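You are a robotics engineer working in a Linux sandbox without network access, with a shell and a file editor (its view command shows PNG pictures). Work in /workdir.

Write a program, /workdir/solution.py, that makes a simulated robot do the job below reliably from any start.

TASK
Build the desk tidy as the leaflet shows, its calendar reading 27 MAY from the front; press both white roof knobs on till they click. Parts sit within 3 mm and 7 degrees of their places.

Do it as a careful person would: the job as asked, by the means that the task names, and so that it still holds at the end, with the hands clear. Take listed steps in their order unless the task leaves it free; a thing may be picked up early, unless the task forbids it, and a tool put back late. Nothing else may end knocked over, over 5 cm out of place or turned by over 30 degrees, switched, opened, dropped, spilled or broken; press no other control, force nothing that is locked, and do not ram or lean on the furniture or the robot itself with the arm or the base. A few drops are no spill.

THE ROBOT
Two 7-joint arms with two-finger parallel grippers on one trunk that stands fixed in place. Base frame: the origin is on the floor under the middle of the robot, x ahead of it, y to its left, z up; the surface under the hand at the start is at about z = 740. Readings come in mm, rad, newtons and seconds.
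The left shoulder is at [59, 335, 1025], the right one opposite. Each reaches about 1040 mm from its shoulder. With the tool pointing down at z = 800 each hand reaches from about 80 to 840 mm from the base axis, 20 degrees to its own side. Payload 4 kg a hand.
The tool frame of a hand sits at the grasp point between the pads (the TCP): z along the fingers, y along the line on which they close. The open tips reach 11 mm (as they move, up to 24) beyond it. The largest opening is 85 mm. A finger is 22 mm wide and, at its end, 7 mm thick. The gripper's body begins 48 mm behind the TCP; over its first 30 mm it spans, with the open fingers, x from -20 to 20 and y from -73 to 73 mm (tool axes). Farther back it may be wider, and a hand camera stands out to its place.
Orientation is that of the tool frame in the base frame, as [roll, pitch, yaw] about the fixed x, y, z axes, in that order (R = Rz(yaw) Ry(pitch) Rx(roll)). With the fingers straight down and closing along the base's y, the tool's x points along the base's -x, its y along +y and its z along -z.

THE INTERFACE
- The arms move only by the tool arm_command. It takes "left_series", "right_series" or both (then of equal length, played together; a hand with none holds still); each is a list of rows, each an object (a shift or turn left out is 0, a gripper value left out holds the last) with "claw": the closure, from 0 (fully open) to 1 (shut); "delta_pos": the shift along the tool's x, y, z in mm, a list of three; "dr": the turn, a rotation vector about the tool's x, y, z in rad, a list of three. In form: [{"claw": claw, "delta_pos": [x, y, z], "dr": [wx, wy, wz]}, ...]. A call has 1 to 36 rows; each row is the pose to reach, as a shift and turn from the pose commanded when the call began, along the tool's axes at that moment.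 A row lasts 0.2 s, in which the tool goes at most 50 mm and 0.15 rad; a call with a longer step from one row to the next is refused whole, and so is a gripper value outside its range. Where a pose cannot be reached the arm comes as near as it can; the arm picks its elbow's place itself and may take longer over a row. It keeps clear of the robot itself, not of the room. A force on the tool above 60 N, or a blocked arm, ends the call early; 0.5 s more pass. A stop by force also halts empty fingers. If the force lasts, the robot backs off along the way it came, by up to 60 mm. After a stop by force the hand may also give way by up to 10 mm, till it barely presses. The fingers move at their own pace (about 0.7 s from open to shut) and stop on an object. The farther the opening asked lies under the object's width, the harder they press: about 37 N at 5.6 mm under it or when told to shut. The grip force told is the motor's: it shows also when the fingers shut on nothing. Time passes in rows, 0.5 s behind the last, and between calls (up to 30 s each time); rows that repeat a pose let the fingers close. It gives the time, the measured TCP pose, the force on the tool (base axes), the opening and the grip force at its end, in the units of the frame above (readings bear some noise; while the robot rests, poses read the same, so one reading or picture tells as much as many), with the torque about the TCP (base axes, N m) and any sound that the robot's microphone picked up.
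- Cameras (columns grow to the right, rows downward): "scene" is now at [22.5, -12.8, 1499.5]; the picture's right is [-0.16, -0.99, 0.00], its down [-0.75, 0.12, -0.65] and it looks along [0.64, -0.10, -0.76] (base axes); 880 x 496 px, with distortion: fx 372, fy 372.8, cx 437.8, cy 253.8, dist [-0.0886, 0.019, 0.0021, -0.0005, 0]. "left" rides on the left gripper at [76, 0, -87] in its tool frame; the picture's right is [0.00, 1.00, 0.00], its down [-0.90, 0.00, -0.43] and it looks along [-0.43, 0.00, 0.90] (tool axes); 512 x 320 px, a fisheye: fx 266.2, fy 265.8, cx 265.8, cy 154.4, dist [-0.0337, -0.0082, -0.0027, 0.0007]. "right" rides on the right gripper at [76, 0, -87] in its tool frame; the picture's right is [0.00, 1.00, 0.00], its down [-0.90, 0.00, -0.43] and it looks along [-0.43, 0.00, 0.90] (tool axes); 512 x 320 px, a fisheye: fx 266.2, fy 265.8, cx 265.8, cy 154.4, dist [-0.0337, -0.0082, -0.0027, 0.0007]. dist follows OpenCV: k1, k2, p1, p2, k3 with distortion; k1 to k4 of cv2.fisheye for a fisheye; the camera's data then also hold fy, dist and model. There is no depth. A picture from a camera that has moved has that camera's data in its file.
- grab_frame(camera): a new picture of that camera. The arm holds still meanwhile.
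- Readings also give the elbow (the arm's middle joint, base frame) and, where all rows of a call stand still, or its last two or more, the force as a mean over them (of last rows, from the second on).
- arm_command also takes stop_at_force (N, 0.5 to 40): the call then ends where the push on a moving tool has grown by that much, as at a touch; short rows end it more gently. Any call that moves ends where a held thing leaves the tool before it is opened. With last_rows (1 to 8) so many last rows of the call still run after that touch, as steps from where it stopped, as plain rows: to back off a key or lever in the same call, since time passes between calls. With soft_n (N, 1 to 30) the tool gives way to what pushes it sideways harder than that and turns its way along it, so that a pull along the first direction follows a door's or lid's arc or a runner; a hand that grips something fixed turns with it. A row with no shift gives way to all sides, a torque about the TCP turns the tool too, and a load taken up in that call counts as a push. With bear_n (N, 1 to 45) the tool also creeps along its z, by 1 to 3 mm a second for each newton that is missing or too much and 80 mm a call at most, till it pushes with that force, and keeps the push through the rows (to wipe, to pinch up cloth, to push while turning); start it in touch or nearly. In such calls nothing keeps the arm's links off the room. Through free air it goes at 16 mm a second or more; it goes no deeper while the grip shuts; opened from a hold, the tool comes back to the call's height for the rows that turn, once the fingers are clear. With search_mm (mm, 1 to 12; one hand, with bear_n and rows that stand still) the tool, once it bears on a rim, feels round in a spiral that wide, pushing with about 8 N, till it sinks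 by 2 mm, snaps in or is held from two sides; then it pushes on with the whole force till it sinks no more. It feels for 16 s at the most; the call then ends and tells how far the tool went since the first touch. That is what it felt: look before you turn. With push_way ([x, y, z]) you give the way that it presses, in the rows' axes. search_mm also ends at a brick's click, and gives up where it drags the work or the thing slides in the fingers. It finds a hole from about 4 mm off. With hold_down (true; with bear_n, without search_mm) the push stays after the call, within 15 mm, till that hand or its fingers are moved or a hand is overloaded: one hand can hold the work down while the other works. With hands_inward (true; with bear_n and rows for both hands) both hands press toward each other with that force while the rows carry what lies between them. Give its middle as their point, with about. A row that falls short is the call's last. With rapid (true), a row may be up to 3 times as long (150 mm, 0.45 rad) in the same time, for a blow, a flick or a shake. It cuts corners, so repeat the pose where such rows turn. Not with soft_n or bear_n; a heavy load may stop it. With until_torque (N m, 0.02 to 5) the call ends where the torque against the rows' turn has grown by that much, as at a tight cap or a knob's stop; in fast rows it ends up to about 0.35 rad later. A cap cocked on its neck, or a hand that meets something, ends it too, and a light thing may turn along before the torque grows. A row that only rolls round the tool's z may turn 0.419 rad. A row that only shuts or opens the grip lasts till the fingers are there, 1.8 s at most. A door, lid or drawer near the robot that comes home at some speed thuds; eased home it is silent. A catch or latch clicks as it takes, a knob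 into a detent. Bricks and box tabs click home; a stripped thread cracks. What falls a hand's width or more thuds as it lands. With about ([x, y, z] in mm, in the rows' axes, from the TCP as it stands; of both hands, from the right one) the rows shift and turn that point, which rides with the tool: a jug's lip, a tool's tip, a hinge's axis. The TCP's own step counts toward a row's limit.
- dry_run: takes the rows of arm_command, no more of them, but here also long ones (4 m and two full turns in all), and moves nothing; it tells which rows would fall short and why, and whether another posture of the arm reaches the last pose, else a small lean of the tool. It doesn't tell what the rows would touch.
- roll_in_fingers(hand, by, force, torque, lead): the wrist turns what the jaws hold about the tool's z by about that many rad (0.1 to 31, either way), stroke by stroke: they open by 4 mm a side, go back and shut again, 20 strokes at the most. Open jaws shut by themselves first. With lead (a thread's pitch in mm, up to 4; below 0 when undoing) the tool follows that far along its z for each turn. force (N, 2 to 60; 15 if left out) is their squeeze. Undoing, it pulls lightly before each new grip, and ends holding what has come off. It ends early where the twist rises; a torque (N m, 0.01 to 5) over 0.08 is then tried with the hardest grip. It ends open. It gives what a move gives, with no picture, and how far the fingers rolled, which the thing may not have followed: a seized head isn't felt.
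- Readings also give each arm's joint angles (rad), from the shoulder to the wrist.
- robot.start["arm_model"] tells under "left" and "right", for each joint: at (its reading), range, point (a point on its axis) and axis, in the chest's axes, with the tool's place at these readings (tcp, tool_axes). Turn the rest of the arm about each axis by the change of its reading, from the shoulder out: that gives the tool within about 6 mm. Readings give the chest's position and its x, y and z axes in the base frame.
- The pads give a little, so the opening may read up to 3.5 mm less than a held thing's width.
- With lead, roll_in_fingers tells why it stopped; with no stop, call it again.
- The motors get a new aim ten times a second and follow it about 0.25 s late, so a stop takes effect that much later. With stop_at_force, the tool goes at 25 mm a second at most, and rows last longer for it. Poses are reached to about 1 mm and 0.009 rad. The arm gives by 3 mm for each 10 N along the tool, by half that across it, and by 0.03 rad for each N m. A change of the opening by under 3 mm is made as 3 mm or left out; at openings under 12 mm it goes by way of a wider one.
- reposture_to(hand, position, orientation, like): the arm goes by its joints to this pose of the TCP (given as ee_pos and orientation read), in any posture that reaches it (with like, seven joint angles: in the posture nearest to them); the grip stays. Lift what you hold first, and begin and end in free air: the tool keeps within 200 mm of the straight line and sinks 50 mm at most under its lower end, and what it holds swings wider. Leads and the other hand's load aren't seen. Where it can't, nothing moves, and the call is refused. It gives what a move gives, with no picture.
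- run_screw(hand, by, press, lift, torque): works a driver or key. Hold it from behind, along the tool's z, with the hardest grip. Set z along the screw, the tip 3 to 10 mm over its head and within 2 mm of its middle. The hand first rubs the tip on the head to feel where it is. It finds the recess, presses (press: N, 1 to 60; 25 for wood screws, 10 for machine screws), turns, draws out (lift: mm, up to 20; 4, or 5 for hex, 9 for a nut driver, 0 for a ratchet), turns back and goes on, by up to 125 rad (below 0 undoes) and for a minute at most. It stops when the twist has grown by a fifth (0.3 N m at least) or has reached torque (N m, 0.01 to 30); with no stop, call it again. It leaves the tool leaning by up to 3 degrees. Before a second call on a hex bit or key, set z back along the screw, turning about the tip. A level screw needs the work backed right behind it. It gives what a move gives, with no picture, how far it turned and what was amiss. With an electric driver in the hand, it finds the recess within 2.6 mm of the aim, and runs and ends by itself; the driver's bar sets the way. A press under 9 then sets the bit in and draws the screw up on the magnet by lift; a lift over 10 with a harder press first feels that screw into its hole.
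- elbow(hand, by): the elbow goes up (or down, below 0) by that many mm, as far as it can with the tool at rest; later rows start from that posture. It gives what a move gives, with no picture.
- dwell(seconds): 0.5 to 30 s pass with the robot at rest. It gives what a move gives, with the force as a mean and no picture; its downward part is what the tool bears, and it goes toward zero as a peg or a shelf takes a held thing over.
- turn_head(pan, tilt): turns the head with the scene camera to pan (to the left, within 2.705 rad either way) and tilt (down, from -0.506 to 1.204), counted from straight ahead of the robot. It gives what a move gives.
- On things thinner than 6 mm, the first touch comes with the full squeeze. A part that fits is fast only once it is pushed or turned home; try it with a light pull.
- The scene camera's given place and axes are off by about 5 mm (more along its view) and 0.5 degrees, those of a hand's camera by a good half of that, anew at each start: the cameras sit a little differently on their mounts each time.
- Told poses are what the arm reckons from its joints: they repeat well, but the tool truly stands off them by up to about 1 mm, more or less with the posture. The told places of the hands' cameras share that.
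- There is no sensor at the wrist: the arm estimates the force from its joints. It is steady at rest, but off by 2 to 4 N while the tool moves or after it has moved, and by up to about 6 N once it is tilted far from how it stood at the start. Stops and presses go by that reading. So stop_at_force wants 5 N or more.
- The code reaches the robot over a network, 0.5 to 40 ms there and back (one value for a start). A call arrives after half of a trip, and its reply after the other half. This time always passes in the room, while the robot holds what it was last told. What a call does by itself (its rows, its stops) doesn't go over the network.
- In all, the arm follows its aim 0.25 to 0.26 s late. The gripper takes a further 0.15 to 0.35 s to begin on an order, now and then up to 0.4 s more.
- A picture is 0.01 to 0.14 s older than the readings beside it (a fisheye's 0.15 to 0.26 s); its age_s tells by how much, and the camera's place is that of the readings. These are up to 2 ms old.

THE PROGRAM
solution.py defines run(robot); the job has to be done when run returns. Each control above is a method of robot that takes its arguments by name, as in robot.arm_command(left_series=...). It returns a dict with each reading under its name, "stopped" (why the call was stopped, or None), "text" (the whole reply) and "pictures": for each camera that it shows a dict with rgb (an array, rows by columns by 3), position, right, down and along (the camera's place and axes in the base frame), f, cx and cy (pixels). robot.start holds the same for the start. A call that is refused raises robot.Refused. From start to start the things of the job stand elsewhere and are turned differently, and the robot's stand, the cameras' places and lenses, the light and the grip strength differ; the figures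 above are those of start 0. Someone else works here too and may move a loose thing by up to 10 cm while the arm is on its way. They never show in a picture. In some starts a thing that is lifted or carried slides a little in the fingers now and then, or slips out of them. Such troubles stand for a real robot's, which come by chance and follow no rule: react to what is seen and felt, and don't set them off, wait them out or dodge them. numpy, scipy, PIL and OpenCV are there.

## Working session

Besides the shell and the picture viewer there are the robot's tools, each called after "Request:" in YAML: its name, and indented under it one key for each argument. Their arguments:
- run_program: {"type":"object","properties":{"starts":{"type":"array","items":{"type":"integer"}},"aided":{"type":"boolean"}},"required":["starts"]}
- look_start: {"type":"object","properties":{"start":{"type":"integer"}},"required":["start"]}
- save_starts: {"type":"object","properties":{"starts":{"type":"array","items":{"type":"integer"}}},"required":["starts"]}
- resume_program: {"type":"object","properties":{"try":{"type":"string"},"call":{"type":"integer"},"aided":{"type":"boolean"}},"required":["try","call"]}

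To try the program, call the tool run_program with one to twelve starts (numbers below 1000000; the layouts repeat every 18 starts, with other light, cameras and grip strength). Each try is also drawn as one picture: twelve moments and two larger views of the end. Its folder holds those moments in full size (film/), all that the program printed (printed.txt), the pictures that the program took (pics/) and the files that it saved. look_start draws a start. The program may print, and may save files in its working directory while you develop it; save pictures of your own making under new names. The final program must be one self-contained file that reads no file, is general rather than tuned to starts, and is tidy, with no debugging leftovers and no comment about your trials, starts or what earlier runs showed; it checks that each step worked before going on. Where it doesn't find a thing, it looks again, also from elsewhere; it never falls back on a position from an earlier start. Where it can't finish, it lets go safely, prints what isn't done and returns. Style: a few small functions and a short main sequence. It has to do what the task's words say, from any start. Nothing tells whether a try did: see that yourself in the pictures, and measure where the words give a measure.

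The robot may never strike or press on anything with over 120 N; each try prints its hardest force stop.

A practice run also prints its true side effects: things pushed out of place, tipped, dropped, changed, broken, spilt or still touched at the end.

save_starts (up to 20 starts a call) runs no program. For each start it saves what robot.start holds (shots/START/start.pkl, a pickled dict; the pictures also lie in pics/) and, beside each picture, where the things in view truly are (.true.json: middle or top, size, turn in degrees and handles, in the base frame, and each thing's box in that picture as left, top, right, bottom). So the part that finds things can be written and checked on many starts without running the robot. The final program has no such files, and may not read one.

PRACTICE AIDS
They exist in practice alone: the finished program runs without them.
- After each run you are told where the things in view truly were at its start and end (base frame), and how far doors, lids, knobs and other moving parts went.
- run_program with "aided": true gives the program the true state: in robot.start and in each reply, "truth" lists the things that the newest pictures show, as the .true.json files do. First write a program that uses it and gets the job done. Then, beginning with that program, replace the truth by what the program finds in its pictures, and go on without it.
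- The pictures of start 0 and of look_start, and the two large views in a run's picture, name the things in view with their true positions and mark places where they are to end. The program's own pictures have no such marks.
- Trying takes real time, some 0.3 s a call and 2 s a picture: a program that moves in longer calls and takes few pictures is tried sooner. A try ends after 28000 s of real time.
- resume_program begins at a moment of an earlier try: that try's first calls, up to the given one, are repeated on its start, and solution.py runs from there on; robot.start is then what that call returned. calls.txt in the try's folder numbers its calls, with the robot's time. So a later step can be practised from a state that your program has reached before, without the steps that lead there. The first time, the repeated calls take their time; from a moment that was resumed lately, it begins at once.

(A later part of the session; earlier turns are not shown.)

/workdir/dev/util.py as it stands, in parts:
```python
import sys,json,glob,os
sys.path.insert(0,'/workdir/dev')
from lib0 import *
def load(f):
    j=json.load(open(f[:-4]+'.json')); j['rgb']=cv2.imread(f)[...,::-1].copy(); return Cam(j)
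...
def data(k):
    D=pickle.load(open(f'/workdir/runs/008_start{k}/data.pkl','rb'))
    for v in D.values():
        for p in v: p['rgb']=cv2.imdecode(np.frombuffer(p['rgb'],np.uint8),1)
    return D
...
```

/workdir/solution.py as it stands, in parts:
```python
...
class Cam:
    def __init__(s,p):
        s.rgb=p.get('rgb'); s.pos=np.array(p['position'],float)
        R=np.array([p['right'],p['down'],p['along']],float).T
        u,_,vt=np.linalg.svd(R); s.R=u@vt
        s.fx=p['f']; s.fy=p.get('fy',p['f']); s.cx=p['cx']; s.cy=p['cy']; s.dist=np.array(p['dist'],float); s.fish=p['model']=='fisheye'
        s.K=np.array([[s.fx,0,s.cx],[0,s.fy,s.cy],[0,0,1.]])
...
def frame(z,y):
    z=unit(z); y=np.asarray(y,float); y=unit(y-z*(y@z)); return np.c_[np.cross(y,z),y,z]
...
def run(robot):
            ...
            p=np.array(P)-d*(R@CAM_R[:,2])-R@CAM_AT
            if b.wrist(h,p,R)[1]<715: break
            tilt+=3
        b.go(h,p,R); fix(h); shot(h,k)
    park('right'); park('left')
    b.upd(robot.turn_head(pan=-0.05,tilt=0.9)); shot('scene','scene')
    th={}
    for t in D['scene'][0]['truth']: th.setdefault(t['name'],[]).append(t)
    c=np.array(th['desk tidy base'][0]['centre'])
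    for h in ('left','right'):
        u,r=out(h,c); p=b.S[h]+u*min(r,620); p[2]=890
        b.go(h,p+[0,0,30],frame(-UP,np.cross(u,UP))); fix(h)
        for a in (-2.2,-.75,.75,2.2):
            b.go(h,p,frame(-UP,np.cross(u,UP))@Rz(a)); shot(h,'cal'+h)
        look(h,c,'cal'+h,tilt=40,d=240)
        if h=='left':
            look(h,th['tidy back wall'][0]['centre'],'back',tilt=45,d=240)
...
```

View /tmp/a.png

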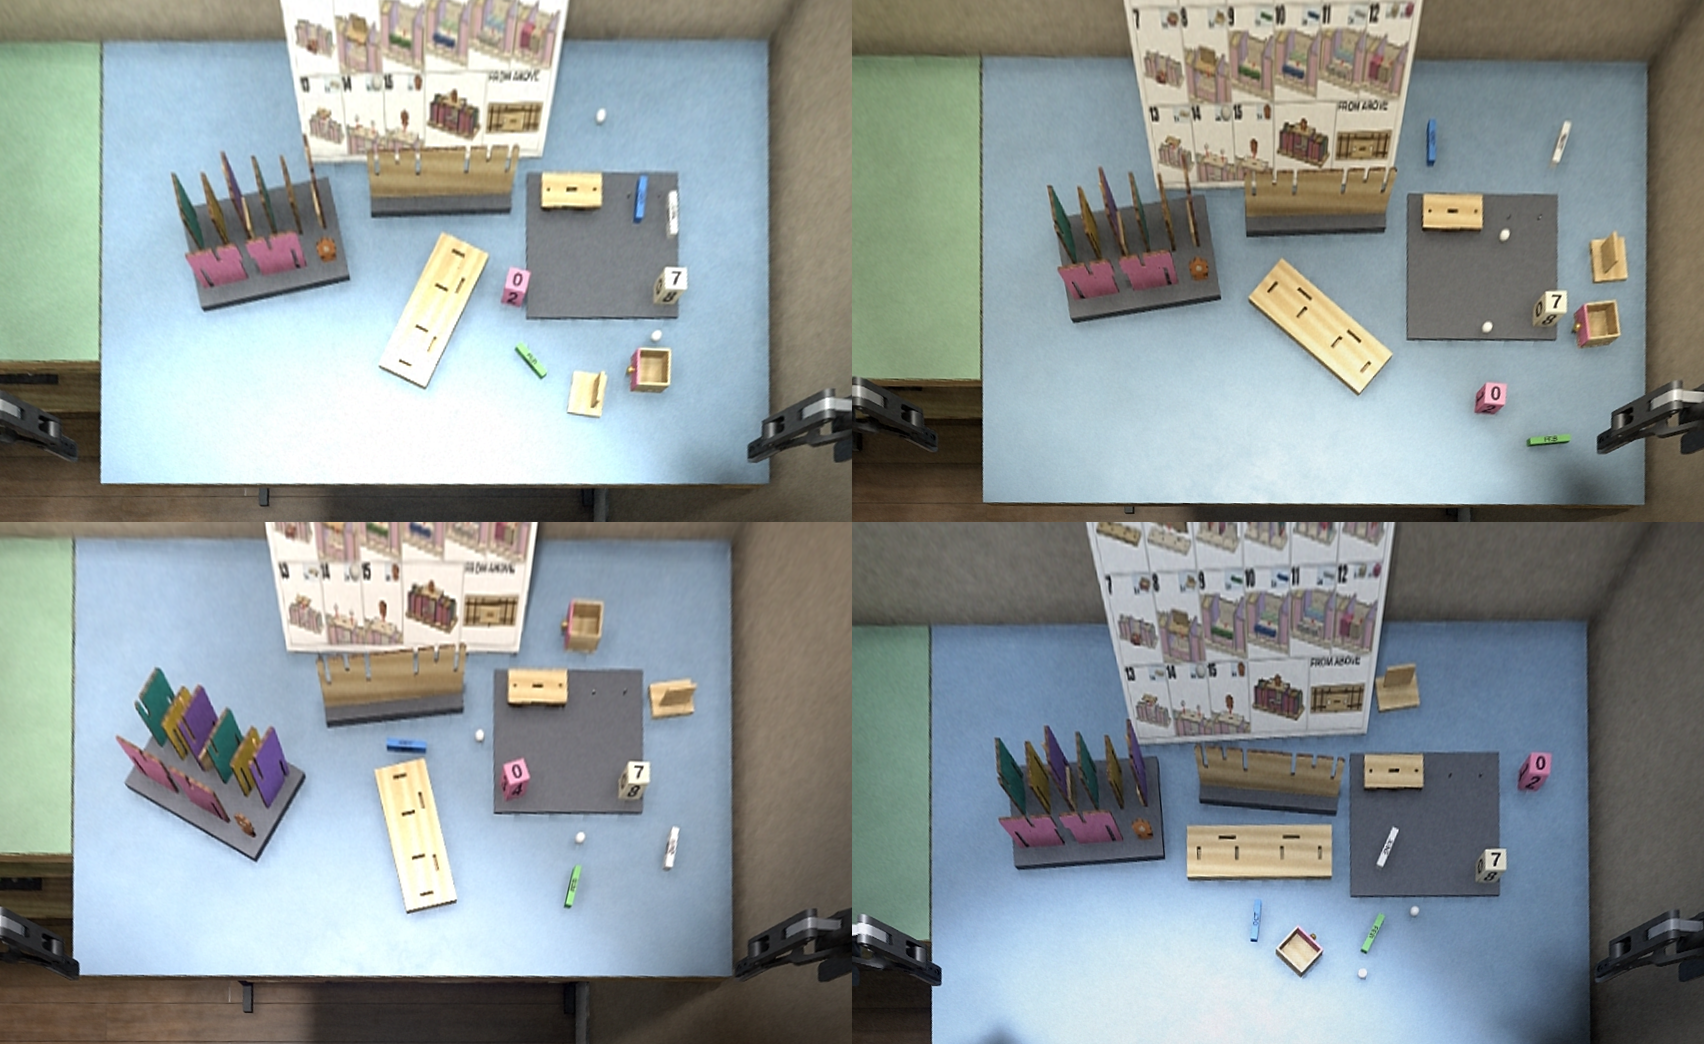

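```bash
mkdir -p /workdir/dev/src && cd /workdir/dev/src && cat > 00_head.py <<'EOF'
"""Builds the slot-together desk tidy and sets its calendar to 27 MAY.

Every part has a model made of boxes. The head camera finds the parts roughly, the hand
cameras fit the models' edges to a fraction of a millimetre, and each part is then picked,
measured in the fingers, lowered into its place and checked there.
Lengths are in mm, angles in rad, and poses are 4 x 4 matrices in the robot's base frame.
"""
import itertools

import cv2
import numpy as np
from scipy.spatial.transform import Rotation

X, Y, Z = np.eye(3)
DEG = np.pi / 180
HANDS = ("left", "right")


class Trouble(Exception):
    """A step did not work."""


# ---------------------------------------------------------------- poses

def unit(v):
    return np.asarray(v, float) / np.linalg.norm(v)


def pose(at=(0, 0, 0), turn=(0, 0, 0)):
    """Pose from a place and a rotation vector or matrix."""
    T = np.eye(4)
    T[:3, :3] = turn if np.ndim(turn) == 2 else Rotation.from_rotvec(turn).as_matrix()
    T[:3, 3] = at
    return T


def spin(axis, angle):
    return pose(turn=np.asarray(axis, float) * angle)


def aimed(at, z, y):
    """Pose with the given z axis and its y axis as near to y as can be."""
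    z = unit(z)
    y = unit(y - z * np.dot(y, z))
    return pose(at, np.c_[np.cross(y, z), y, z])


def inv(T):
    return pose(-T[:3, :3].T @ T[:3, 3], T[:3, :3].T)


def put(T, points):
    return np.asarray(points, float) @ T[:3, :3].T + T[:3, 3]


def twist(T):
    """Shift and rotation vector of a pose."""
    return np.r_[T[:3, 3], Rotation.from_matrix(T[:3, :3]).as_rotvec()]


def apart(A, B):
    """Distance and angle between two poses."""
    d = twist(inv(A) @ B)
    return np.linalg.norm(d[:3]), np.linalg.norm(d[3:])


def heading(T):
    return np.arctan2(T[1, 0], T[0, 0])


EOF
cat > 10_shape.py <<'EOF'
# ---------------------------------------------------------------- shapes

def depth_in(boxes, points):
    """How deep each point lies in the deepest of the boxes (below 0: how far outside)."""
    p = points[..., None, :]
    return np.minimum(p - boxes[:, 0::2], boxes[:, 1::2] - p).min(-1).max(-1)


def ticks(lo, hi, step, rim=0.0):
    rim = min(rim, (hi - lo) / 3)
    n = max(1, round((hi - lo - 2 * rim) / step))
    return lo + rim + (np.arange(n) + 0.5) * (hi - lo - 2 * rim) / n


class Shape:
    """Boxes (x0, x1, y0, y1, z0, z1, colour) less cuts, with points along their sharp edges.

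    Blunt boxes stand for round things: they hide and block, but have no edges to look for.
    """

    def __init__(self, boxes, cuts=(), blunt=(), step=3.0):
        self.colours = [b[6] for b in [*boxes, *blunt]]
        self.boxes = np.array([b[:6] for b in [*boxes, *blunt]], float)
        self.cuts = np.array(cuts, float).reshape(-1, 6)
        self.lo, self.hi = self.boxes[:, 0::2].min(0), self.boxes[:, 1::2].max(0)
        self.middle, self.size = (self.lo + self.hi) / 2, self.hi - self.lo
        self.points, self.along = self.edges([*self.boxes[:len(boxes)], *self.cuts], step)

    def holds(self, points):
        inside = depth_in(self.boxes, points) > 0
        return inside & (depth_in(self.cuts, points) < 0) if len(self.cuts) else inside

    def edges(self, boxes, step):
        found = [np.zeros((0, 6))]
        for box, k in itertools.product(boxes, range(3)):
            span, i, j = box.reshape(3, 2), (k + 1) % 3, (k + 2) % 3
            a, b, c = np.eye(3)[[i, j, k]]
            probes = 0.1 * np.array([a + b, a - b, b - a, -a - b])
            for u, v in itertools.product(span[i], span[j]):
                p = u * a + v * b + ticks(*span[k], step, 1.5)[:, None] * c
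                p = p[self.holds(p[:, None] + probes).sum(1) % 2 == 1]
                found.append(np.c_[p, np.tile(c, (len(p), 1))])
        found = np.unique(np.vstack(found).round(3), axis=0)
        return found[:, :3], found[:, 3:]


class Body:
    """A shape at a pose."""

    def __init__(self, shape, T=None):
        self.shape, self.T = shape, T

    @property
    def middle(self):
        return put(self.T, self.shape.middle)

    def hides(self, points, eye):
        """Which points this body hides from the eye."""
        back = inv(self.T)
        p = put(back, points)
        d = put(back, eye) - p
        d[np.abs(d) < 1e-9] = 1e-9
        a = (self.shape.boxes[:, 0::2] + 0.05 - p[:, None]) / d[:, None]
        b = (self.shape.boxes[:, 1::2] - 0.05 - p[:, None]) / d[:, None]
        enter, leave = np.minimum(a, b).max(-1), np.maximum(a, b).min(-1)
        return ((enter < leave) & (leave > 0) & (enter < 1)).any(1)


def tip_reach(width):
    """How far the finger tips stand beyond the TCP at an opening."""
    return 24.3 - 57.15 * (1 - np.cos(np.arcsin((width / 2 - 5.5) / 57.15)))


def finger_boxes(width):
    """Both fingers with their links, in the tool frame."""
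    w, tip = width / 2, tip_reach(width)
    one = [(11, w, w + 7, tip - 37, tip), (11, w, w + 14.5, tip - 43, tip - 7),
           (15, w, w + 30, tip - 52, tip - 42), (20, min(w, 8), min(w + 45, 73), -75, tip - 50)]
    return [(-x, x, *sorted((s * y0, s * y1)), z0, z1, "dark") for x, y0, y1, z0, z1 in one for s in (-1, 1)]


EOF
cat > 20_vision.py <<'EOF'
# ---------------------------------------------------------------- seeing

class View:
    """A picture with its camera. The mount is the camera's small error, shared by its views."""

    def __init__(self, picture, mount, tool=None, width=85.0):
        u, _, vt = np.linalg.svd(np.c_[picture["right"], picture["down"], picture["along"]])
        self.told, self.mount = pose(picture["position"], u @ vt), mount
        self.focal = np.array([picture["f"], picture.get("fy", picture["f"])])
        self.centre = np.array([picture["cx"], picture["cy"]])
        self.dist = np.asarray(picture.get("dist", np.zeros(5)), float)
        self.fisheye = picture.get("model") == "fisheye"
        self.rgb = cv2.GaussianBlur(picture["rgb"].astype(np.float32), (0, 0), 0.6)
        self.tool, self.fingers = tool, []
        if tool is not None:
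            grown = [(*(np.array(b[:6]) + [-1, 1, 0, 0, 0, 1]), b[6]) for b in finger_boxes(width)]
            self.fingers = [Body(Shape([], blunt=grown), tool)]

    @property
    def T(self):
        return self.told @ self.mount.T

    @property
    def eye(self):
        return self.T[:3, 3]

    def lens(self, q):
        """Pixels of points in the camera's own frame."""
        xy, z, k = q[..., :2], q[..., 2:], self.dist
        if self.fisheye:
            r = np.linalg.norm(xy, axis=-1, keepdims=True) + 1e-9
            t = np.minimum(np.arctan2(r, z), 1.4)
            xy = xy / r * t * np.polyval([*k[3::-1], 1], t * t)
        else:
            xy = np.clip(xy / np.maximum(z, 1e-3), -2, 2)
            r2 = (xy ** 2).sum(-1, keepdims=True)
            xy = xy * (np.polyval([k[4], k[1], k[0], 1], r2) + 2 * xy @ k[[3, 2], None]) + r2 * k[[3, 2]]
        return xy * self.focal + self.centre

    def pixels(self, points):
        return self.lens(put(inv(self.T), points))

    def slope(self, points):
        """Pixels per mm along the base's axes, as (n, 2, 3)."""
        return np.stack([self.pixels(points + d / 2) - self.pixels(points - d / 2) for d in (X, Y, Z)], -1)

    def sees(self, points, bodies=()):
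        uv = self.pixels(points)
        ok = (uv > 4).all(1) & (uv < np.array(self.rgb.shape[1::-1]) - 5).all(1)
        if self.fisheye:
            ok &= np.linalg.norm(uv - self.centre, axis=1) < 245
        for body in [*self.fingers, *bodies]:
            ok[ok] = ~body.hides(points[ok], self.eye)
        return ok

    def sample(self, uv, image=None):
        uv = np.ascontiguousarray(uv, np.float32)
        return cv2.remap(self.rgb if image is None else image, uv, None, cv2.INTER_LINEAR,
                         borderMode=cv2.BORDER_REPLICATE)

    def nearest_edges(self, uv, tangent, reach):
        """Offsets across each edge point to the likeliest picture edge, and their strength (0 to 1)."""
        t = np.arange(-reach - 1.5, reach + 1.6, 0.5)
        line = uv[:, None] + t[:, None] * (tangent[:, ::-1] * [-1, 1])[:, None]
        profile = sum(self.sample(line + s * tangent[:, None]) for s in (-1.5, -0.5, 0.5, 1.5)) / 4
        step = np.linalg.norm(profile[:, 3:] - profile[:, :-3], axis=2)
        t = t[1:-2] + 0.25
        a, b, c = step[:, :-2], step[:, 1:-1], step[:, 2:]
        floor = 4 + 0.04 * profile.mean((1, 2))[:, None]
        strength = np.where((b > a) & (b >= c) & (b > floor), b / (b + 3 * floor), 0)
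        best = (strength * np.exp(-(t[1:-1] / reach) ** 2)).argmax(1)
        a, b, c, strength = (v[np.arange(len(uv)), best] for v in (a, b, c, strength))
        return t[1:-1][best] + 0.25 * (a - c) / np.minimum(a - 2 * b + c, -1e-6), strength


def edge_terms(view, body, shown, reach):
    """For the shown edge points: offsets to the picture's edges, strengths, pixels per mm, places."""
    P = put(body.T, body.shape.points[shown])
    slope = view.slope(P)
    tangent = np.einsum("nij,nj->ni", slope, body.shape.along[shown] @ body.T[:3, :3].T)
    length = np.linalg.norm(tangent, axis=1)
    tangent /= length[:, None] + 1e-9
    offset, strength = view.nearest_edges(view.pixels(P), tangent, reach)
    across = np.einsum("ni,nij->nj", tangent[:, ::-1] * [-1, 1], slope)
    return offset, strength * np.minimum(length * 1.5, 1), across, P


def motion_terms(across, P, T):
    """Pixels per shift and turn of the frame T, along its own axes."""
    g, arm = across @ T[:3, :3], put(inv(T), P)
    return np.c_[g, np.cross(arm, g)]


def fit(views, bodies, free, others=(), reaches=(5, 4, 3, 2, 1.5, 1.5)):
    """Moves bodies and camera mounts till the models' edges lie on those in the pictures.

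    free maps each of them to its leeway (three shifts, three turns); others only hide things.
    Returns for each body the share of its edge points in view that lie on a picture edge.
    """
    index = {thing: slice(6 * i, 6 * i + 6) for i, thing in enumerate(free)}
    first = {thing: thing.T for thing in free}
    prior = 1 / np.concatenate([np.broadcast_to(s, 6) for s in free.values()]) ** 2
    for k, reach in enumerate(reaches):
        if k % 3 == 0:
            shown = {(v, b): v.sees(put(b.T, b.shape.points), [*bodies, *others]) for v in views for b in bodies}
        A, y, strengths, agree = [np.zeros((0, len(prior)))], [[]], [[]], {b: [[]] for b in bodies}
        for (view, body), mask in shown.items():
            if mask.any():
                offset, strength, across, P = edge_terms(view, body, mask, reach)
                rows = np.zeros((len(P), len(prior)))
                if body in free:
                    rows[:, index[body]] = motion_terms(across, P, body.T)
                if view.mount in free:
                    rows[:, index[view.mount]] = -motion_terms(across, P, view.T)
                A.append(rows), y.append(offset), strengths.append(strength)
                agree[body].append((strength > 0) & (np.abs(offset) < 0.8))
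        A, y, strengths = np.vstack(A), np.concatenate(y), np.concatenate(strengths)
        drift = np.concatenate([twist(inv(first[thing]) @ thing.T) for thing in free])
        step = np.zeros(len(prior))
        for scale in (reach, reach / 2, reach / 4, reach / 4):
            w = 4 * strengths / (1 + ((y - A @ step) / scale) ** 2) ** 2
            step = np.linalg.solve(A.T * w @ A + np.diag(prior), A.T @ (w * y) - prior * drift)
        for thing, i in index.items():
            thing.T = thing.T @ pose(step[i][:3], step[i][3:])
    return [np.concatenate(agree[b]).sum() / max(len(np.concatenate(agree[b])), 12) for b in bodies]


EOF
cat > 15_kit.py <<'EOF'
# ---------------------------------------------------------------- the kit
# A part's frame lies as in the finished tidy: x to the right seen from the front, y to the back, z up.

def both(box):
    """A box and its mirror image in x."""
    return [box, (-box[1], -box[0], *box[2:])]


def gap(u):
    return u - 3.3, u + 3.3


def tall_wall(side):
    """The ledge is on the side that faces the middle of the tidy."""
    ledge = (*sorted((-3 * side, -8.5 * side)), -38, 21.5, 0, 26, "wood")
    return Shape([(-3, 3, -38, 38, 0, 84, "purple"), (-3, 3, -15, 9, -8, 0, "purple"), ledge],
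                 [(-4, 4, *gap(-25), 45, 85), (-4, 4, *gap(25), -1, 35)], [(-2.3, 2.3, -11.3, -6.7, 84, 100, "wood")])


BASE = Shape([(-130, 130, -46, 46, -13, 0, "wood")],
             [*both((*gap(40.5), -16.3, 8.3, -9, 1)), *both((*gap(108.5), -16.3, 8.3, -9, 1)),
              *both((42.7, 73.3, *gap(24), -9, 1))])
BACK_WALL = Shape([(-123.5, 123.5, -3, 3, 0, 70, "wood"), *both((43, 73, -3, 3, -8, 0, "wood"))],
                  [c for x, z in ((40.5, 35), (74.5, 52), (108.5, 35)) for c in both((*gap(x), -4, 4, z, 71))])
END_WALL = Shape([(-3, 3, -38, 38, 0, 70, "teal"), (-3, 3, -15, 9, -8, 0, "teal")],
                 [(-4, 4, *gap(-25), 45, 71), (-4, 4, *gap(25), -1, 35)])
DIVIDER = Shape([(-3, 3, -38, 38, 0, 70, "yellow")], [(-4, 4, *gap(y), -1, 52) for y in (-25, 25)])
FRONT_PANEL = Shape([(-43, 43, -3, 3, 45, 70, "pink"), (-36.7, 43, -3, 3, 0, 45, "pink")],
                    [(*gap(28), -4, 4, -1, 45), (*gap(-6), -4, 4, 52, 71)])
DRAWER = Shape([(-31.5, 31.5, -28.5, -25, 0, 24, "pink"), (-31.5, 31.5, 25, 28.5, 0, 24, "wood"),
                *both((28, 31.5, -25, 25, 0, 24, "wood")), (-28, 28, -25, 25, 0, 3, "wood")],
               blunt=[(-5, 5, -39.5, -28.5, 7, 17, None)])
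SHELF = Shape([(-37, 37, -29.5, 29.5, 0, 6, "wood"), (-29, 29, 7, 13, 6, 34, "wood")])
ROOF = Shape([(-52.5, 52.5, -29, 29, 0, 6, "wood")], [(-10, 10, *gap(0), -1, 7)])


def bar(colour):
    return Shape([(-36, 36, -6, 6, -6, 6, colour)])


def cube(colour):
    return Shape([(-18, 18, -18, 18, -18, 18, colour)])


EOF
cd .. && cat > build.sh <<'EOF'
#!/bin/bash
# usage: build.sh [extra dev file]
cd /workdir/dev; cat src/*.py > sol.py; cat sol.py $1 > ../solution.py
EOF
chmod +x build.sh; cat src/*.py > sol.py
cat > tv.py <<'EOF'
import sys,json,glob,pickle,time
sys.path.insert(0,'/workdir/dev')
from sol import *
np.set_printoptions(precision=2,suppress=True,linewidth=200)
KS=[0,1,2,3,4,5,6,7,8,9,11]
def data(k):
    D=pickle.load(open(f'/workdir/runs/008_start{k}/data.pkl','rb'))
    for v in D.values():
        for p in v: p['rgb']=cv2.imdecode(np.frombuffer(p['rgb'],np.uint8),1)
    return D
def mk(p,mount): 
    v=View(p,mount,pose(p['tool'][0],p['tool'][1]) if p['model']=='fisheye' else None); v.raw=p['rgb']; return v
def truth(D,n): return sorted([t for t in D['scene'][0]['truth'] if t['name']==n],key=lambda t:-t['centre'][1])
def tpose(t,shape): return pose(t['centre'],Z*t['yaw']*DEG)@pose(-shape.middle)
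def save(f,im): cv2.imwrite(f,np.ascontiguousarray(np.clip(im,0,255).astype(np.uint8)[...,::-1]))
def draw(v,bodies,s=4,crop=None,others=(),size=None,gain=1):
    im=cv2.resize(np.clip(getattr(v,'raw',v.rgb)*float(gain),0,255).astype(np.uint8),None,fx=s,fy=s,interpolation=cv2.INTER_CUBIC); al=[]
    for b in bodies:
        P=put(b.T,b.shape.points)
        if not len(P): continue
        m=v.sees(P,[*bodies,*others]); uv=(v.pixels(P[m])+.5)*s-.5; al.append(uv)
        for u in uv: cv2.circle(im,(int(u[0]*16),int(u[1]*16)),16,(255,0,0),-1,cv2.LINE_AA,4)
    if size:
        c=(v.pixels(bodies[0].middle if crop is None else np.array(crop,float))+.5)*s
        im=cv2.getRectSubPix(im,size,(float(c[0]),float(c[1])))
    return im
def grid(ims,n):
    ims=list(ims)
    while len(ims)%n: ims.append(ims[0]*0)
    return np.vstack([np.hstack(ims[i:i+n]) for i in range(0,len(ims),n)])
def rect(v,O,ex,ey,w,h,s):
    a,b=np.meshgrid(np.arange(int(w*s))/s,np.arange(int(h*s))/s)
    return cv2.remap(getattr(v,'raw',v.rgb),v.pixels(np.array(O)+a[...,None]*np.array(ex)+b[...,None]*np.array(ey)).astype(np.float32),None,cv2.INTER_CUBIC)
def calib(D,h):
    m=Body(None,np.eye(4)); vs=[mk(p,m) for p in D['cal'+h]]; b=Body(BASE,tpose(truth(D,'desk tidy base')[0],BASE))
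    q=fit(vs,[b],{b:[5,5,2,.004,.004,.05],m:[3,3,3,.006,.006,.006]},reaches=(8,6,5,4,3,2,1.5,1.5,1.5))
    return m,b,vs,q
EOF
python - <<'EOF'
from tv import *
for k in KS:
    D=data(k); out=[]
    for h in HANDS:
        t=time.time(); m,b,vs,q=calib(D,h)
        res=[]
        for v in vs:
            c=Body(BASE,b.T); fit([v],[c],{c:[3,3,3,.01,.01,.01]},reaches=(2,1.5,1.5)); res.append(twist(inv(b.T)@c.T)[:3])
        print(k,h[0],twist(m.T)*[1,1,1,57,57,57],b.T[:3,3],round(heading(b.T)/DEG,2),np.round(q,2),'sd',np.std(res,0))
EOF
```

```text
0 l [ 1.18  4.32  0.9   0.5  -0.8   0.74] [581.48 -36.14 751.11] 152.67 [0.84] sd [0.64 0.35 0.58]
0 r [-1.86 -0.32  2.08 -0.07  0.05 -0.19] [581.85 -36.32 751.17] 154.53 [0.9] sd [0.34 0.1  0.7 ]
1 l [-0.43  0.84  4.28 -0.03  0.24 -0.07] [473.51  -4.16 752.35] 5.53 [0.8] sd [0.58 0.22 0.73]
1 r [ 1.29 -1.37  2.27 -0.42  0.38 -0.28] [472.14  -6.18 751.47] 4.96 [0.76] sd [1.53 0.63 0.41]
2 l [ 1.83  1.01  0.66  0.33  0.25 -0.82] [695.66 -40.86 753.71] -89.31 [0.65] sd [1.35 0.49 0.74]
2 r [ 1.98  1.65  5.07 -0.64 -0.    0.29] [695.78 -43.21 751.22] -89.85 [0.91] sd [0.66 0.2  0.67]
3 l [1.04 0.25 1.29 0.05 0.05 0.96] [601.56  75.78 751.96] -90.78 [0.84] sd [0.83 0.36 0.74]
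3 r [ 1.34 -0.33 -6.27 -0.4  -0.15 -0.23] [601.76  74.8  753.28] -89.7 [0.89] sd [0.45 0.39 0.54]
4 l [ 0.96  0.8  -8.01  0.01 -0.19  0.6 ] [624.3  11.1 752.2] -82.01 [0.83] sd [0.46 0.25 0.55]
4 r [-1.05  0.76 -4.    0.37  0.08 -0.45] [624.23  12.44 752.06] -80.64 [0.96] sd [0.72 0.21 0.78]
5 l [ 0.77  1.63  1.99  0.38 -0.65  0.32] [542.03 -95.5  752.7 ] -130.97 [0.76] sd [1.16 0.22 0.38]
5 r [-3.42  1.25 -2.31 -0.29  0.51  0.17] [541.07 -96.03 754.97] -130.51 [0.86] sd [0.59 0.2  0.24]
6 l [-0.05 -1.69 -0.49  0.02  0.14 -0.36] [576.73 -11.56 752.2 ] -166.74 [0.9] sd [0.14 0.33 0.41]
6 r [ 3.99 -0.59  2.04 -0.34 -0.38  0.84] [577.19  -9.52 749.7 ] -167.98 [0.79] sd [0.88 0.39 0.51]
7 l [-2.37 -2.64  1.62 -0.45  0.13 -1.  ] [480.25  90.54 752.36] -176.79 [0.95] sd [0.34 0.21 0.39]
7 r [ 0.59 -0.52 -1.55 -0.54  0.01  0.29] [478.47  90.99 752.58] -177.06 [0.82] sd [0.99 0.13 0.38]
8 l [-0.69  0.25  3.47  0.15  0.07  0.43] [472.37  35.31 750.67] -138.23 [0.86] sd [0.7  0.12 1.46]
8 r [-2.28  0.76 -3.22 -0.13  0.8  -0.48] [471.41  36.77 753.84] -137.35 [0.63] sd [0.63 0.88 0.24]
9 l [ 6.58  2.29  1.35 -0.3  -0.14  0.4 ] [551.15  14.83 751.98] -90.58 [0.83] sd [0.93 0.11 0.71]
9 r [ 1.84 -1.95  0.5  -0.45 -0.25 -0.14] [551.1   13.93 750.61] -89.92 [0.82] sd [0.74 0.17 0.61]
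11 l [-1.17 -2.34  4.77 -0.37  0.27 -1.06] [451.18  37.62 751.03] 11.85 [0.91] sd [0.39 0.16 0.48]
11 r [-1.85 -1.04  0.47 -0.33  0.59  0.34] [449.2   39.31 752.2 ] 9.85 [0.73] sd [0.67 0.56 0.56]
```

```bash
cd /workdir; ls; ls dev dev/src runs; cat dev/build.sh; wc -l dev/src/*.py dev/*.py; cat dev/src/00_head.py dev/src/10_shape.py
```

```text
dev
pics
runs
shots
solution.py
start0
dev:
build.sh
lib0.py
log.txt
sol.py
src
tv.py
util.py

dev/src:
00_head.py
10_shape.py
15_kit.py
20_vision.py

runs:
002_start1
003_start4
004_start1
005_start4
006_start1
007_start17
007_start5
007_start6
008_start0
008_start1
008_start10
008_start11
008_start2
008_start3
008_start4
008_start5
008_start6
008_start7
008_start8
008_start9
#!/bin/bash
# usage: build.sh [extra dev file]
cd /workdir/dev; cat src/*.py > sol.py; cat sol.py $1 > ../solution.py
   70 dev/src/00_head.py
   81 dev/src/10_shape.py
   44 dev/src/15_kit.py
  127 dev/src/20_vision.py
   91 dev/lib0.py
  322 dev/sol.py
   37 dev/tv.py
   23 dev/util.py
  795 total
"""Builds the slot-together desk tidy and sets its calendar to 27 MAY.

Every part has a model made of boxes. The head camera finds the parts roughly, the hand
cameras fit the models' edges to a fraction of a millimetre, and each part is then picked,
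measured in the fingers, lowered into its place and checked there.
Lengths are in mm, angles in rad, and poses are 4 x 4 matrices in the robot's base frame.
"""
import itertools

import cv2
import numpy as np
from scipy.spatial.transform import Rotation

X, Y, Z = np.eye(3)
DEG = np.pi / 180
HANDS = ("left", "right")


class Trouble(Exception):
    """A step did not work."""


# ---------------------------------------------------------------- poses

def unit(v):
    return np.asarray(v, float) / np.linalg.norm(v)


def pose(at=(0, 0, 0), turn=(0, 0, 0)):
    """Pose from a place and a rotation vector or matrix."""
    T = np.eye(4)
    T[:3, :3] = turn if np.ndim(turn) == 2 else Rotation.from_rotvec(turn).as_matrix()
    T[:3, 3] = at
    return T


def spin(axis, angle):
    return pose(turn=np.asarray(axis, float) * angle)


def aimed(at, z, y):
    """Pose with the given z axis and its y axis as near to y as can be."""
    z = unit(z)
    y = unit(y - z * np.dot(y, z))
    return pose(at, np.c_[np.cross(y, z), y, z])


def inv(T):
    return pose(-T[:3, :3].T @ T[:3, 3], T[:3, :3].T)


def put(T, points):
    return np.asarray(points, float) @ T[:3, :3].T + T[:3, 3]


def twist(T):
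    """Shift and rotation vector of a pose."""
    return np.r_[T[:3, 3], Rotation.from_matrix(T[:3, :3]).as_rotvec()]


def apart(A, B):
    """Distance and angle between two poses."""
    d = twist(inv(A) @ B)
    return np.linalg.norm(d[:3]), np.linalg.norm(d[3:])


def heading(T):
    return np.arctan2(T[1, 0], T[0, 0])


# ---------------------------------------------------------------- shapes

def depth_in(boxes, points):
    """How deep each point lies in the deepest of the boxes (below 0: how far outside)."""
    p = points[..., None, :]
    return np.minimum(p - boxes[:, 0::2], boxes[:, 1::2] - p).min(-1).max(-1)


def ticks(lo, hi, step, rim=0.0):
    rim = min(rim, (hi - lo) / 3)
    n = max(1, round((hi - lo - 2 * rim) / step))
    return lo + rim + (np.arange(n) + 0.5) * (hi - lo - 2 * rim) / n


class Shape:
    """Boxes (x0, x1, y0, y1, z0, z1, colour) less cuts, with points along their sharp edges.

    Blunt boxes stand for round things: they hide and block, but have no edges to look for.
    """

    def __init__(self, boxes, cuts=(), blunt=(), step=3.0):
        self.colours = [b[6] for b in [*boxes, *blunt]]
        self.boxes = np.array([b[:6] for b in [*boxes, *blunt]], float)
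        self.cuts = np.array(cuts, float).reshape(-1, 6)
        self.lo, self.hi = self.boxes[:, 0::2].min(0), self.boxes[:, 1::2].max(0)
        self.middle, self.size = (self.lo + self.hi) / 2, self.hi - self.lo
        self.points, self.along = self.edges([*self.boxes[:len(boxes)], *self.cuts], step)

    def holds(self, points):
        inside = depth_in(self.boxes, points) > 0
        return inside & (depth_in(self.cuts, points) < 0) if len(self.cuts) else inside

    def edges(self, boxes, step):
        found = [np.zeros((0, 6))]
        for box, k in itertools.product(boxes, range(3)):
            span, i, j = box.reshape(3, 2), (k + 1) % 3, (k + 2) % 3
            a, b, c = np.eye(3)[[i, j, k]]
            probes = 0.1 * np.array([a + b, a - b, b - a, -a - b])
            for u, v in itertools.product(span[i], span[j]):
                p = u * a + v * b + ticks(*span[k], step, 1.5)[:, None] * c
                p = p[self.holds(p[:, None] + probes).sum(1) % 2 == 1]
                found.append(np.c_[p, np.tile(c, (len(p), 1))])
        found = np.unique(np.vstack(found).round(3), axis=0)
        return found[:, :3], found[:, 3:]


class Body:
    """A shape at a pose."""

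    def __init__(self, shape, T=None):
        self.shape, self.T = shape, T

    @property
    def middle(self):
        return put(self.T, self.shape.middle)

    def hides(self, points, eye):
        """Which points this body hides from the eye."""
        back = inv(self.T)
        p = put(back, points)
        d = put(back, eye) - p
        d[np.abs(d) < 1e-9] = 1e-9
        a = (self.shape.boxes[:, 0::2] + 0.05 - p[:, None]) / d[:, None]
        b = (self.shape.boxes[:, 1::2] - 0.05 - p[:, None]) / d[:, None]
        enter, leave = np.minimum(a, b).max(-1), np.maximum(a, b).min(-1)
        return ((enter < leave) & (leave > 0) & (enter < 1)).any(1)


def tip_reach(width):
    """How far the finger tips stand beyond the TCP at an opening."""
    return 24.3 - 57.15 * (1 - np.cos(np.arcsin((width / 2 - 5.5) / 57.15)))


def finger_boxes(width):
    """Both fingers with their links, in the tool frame."""
    w, tip = width / 2, tip_reach(width)
    one = [(11, w, w + 7, tip - 37, tip), (11, w, w + 14.5, tip - 43, tip - 7),
           (15, w, w + 30, tip - 52, tip - 42), (20, min(w, 8), min(w + 45, 73), -75, tip - 50)]
    return [(-x, x, *sorted((s * y0, s * y1)), z0, z1, "dark") for x, y0, y1, z0, z1 in one for s in (-1, 1)]
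```

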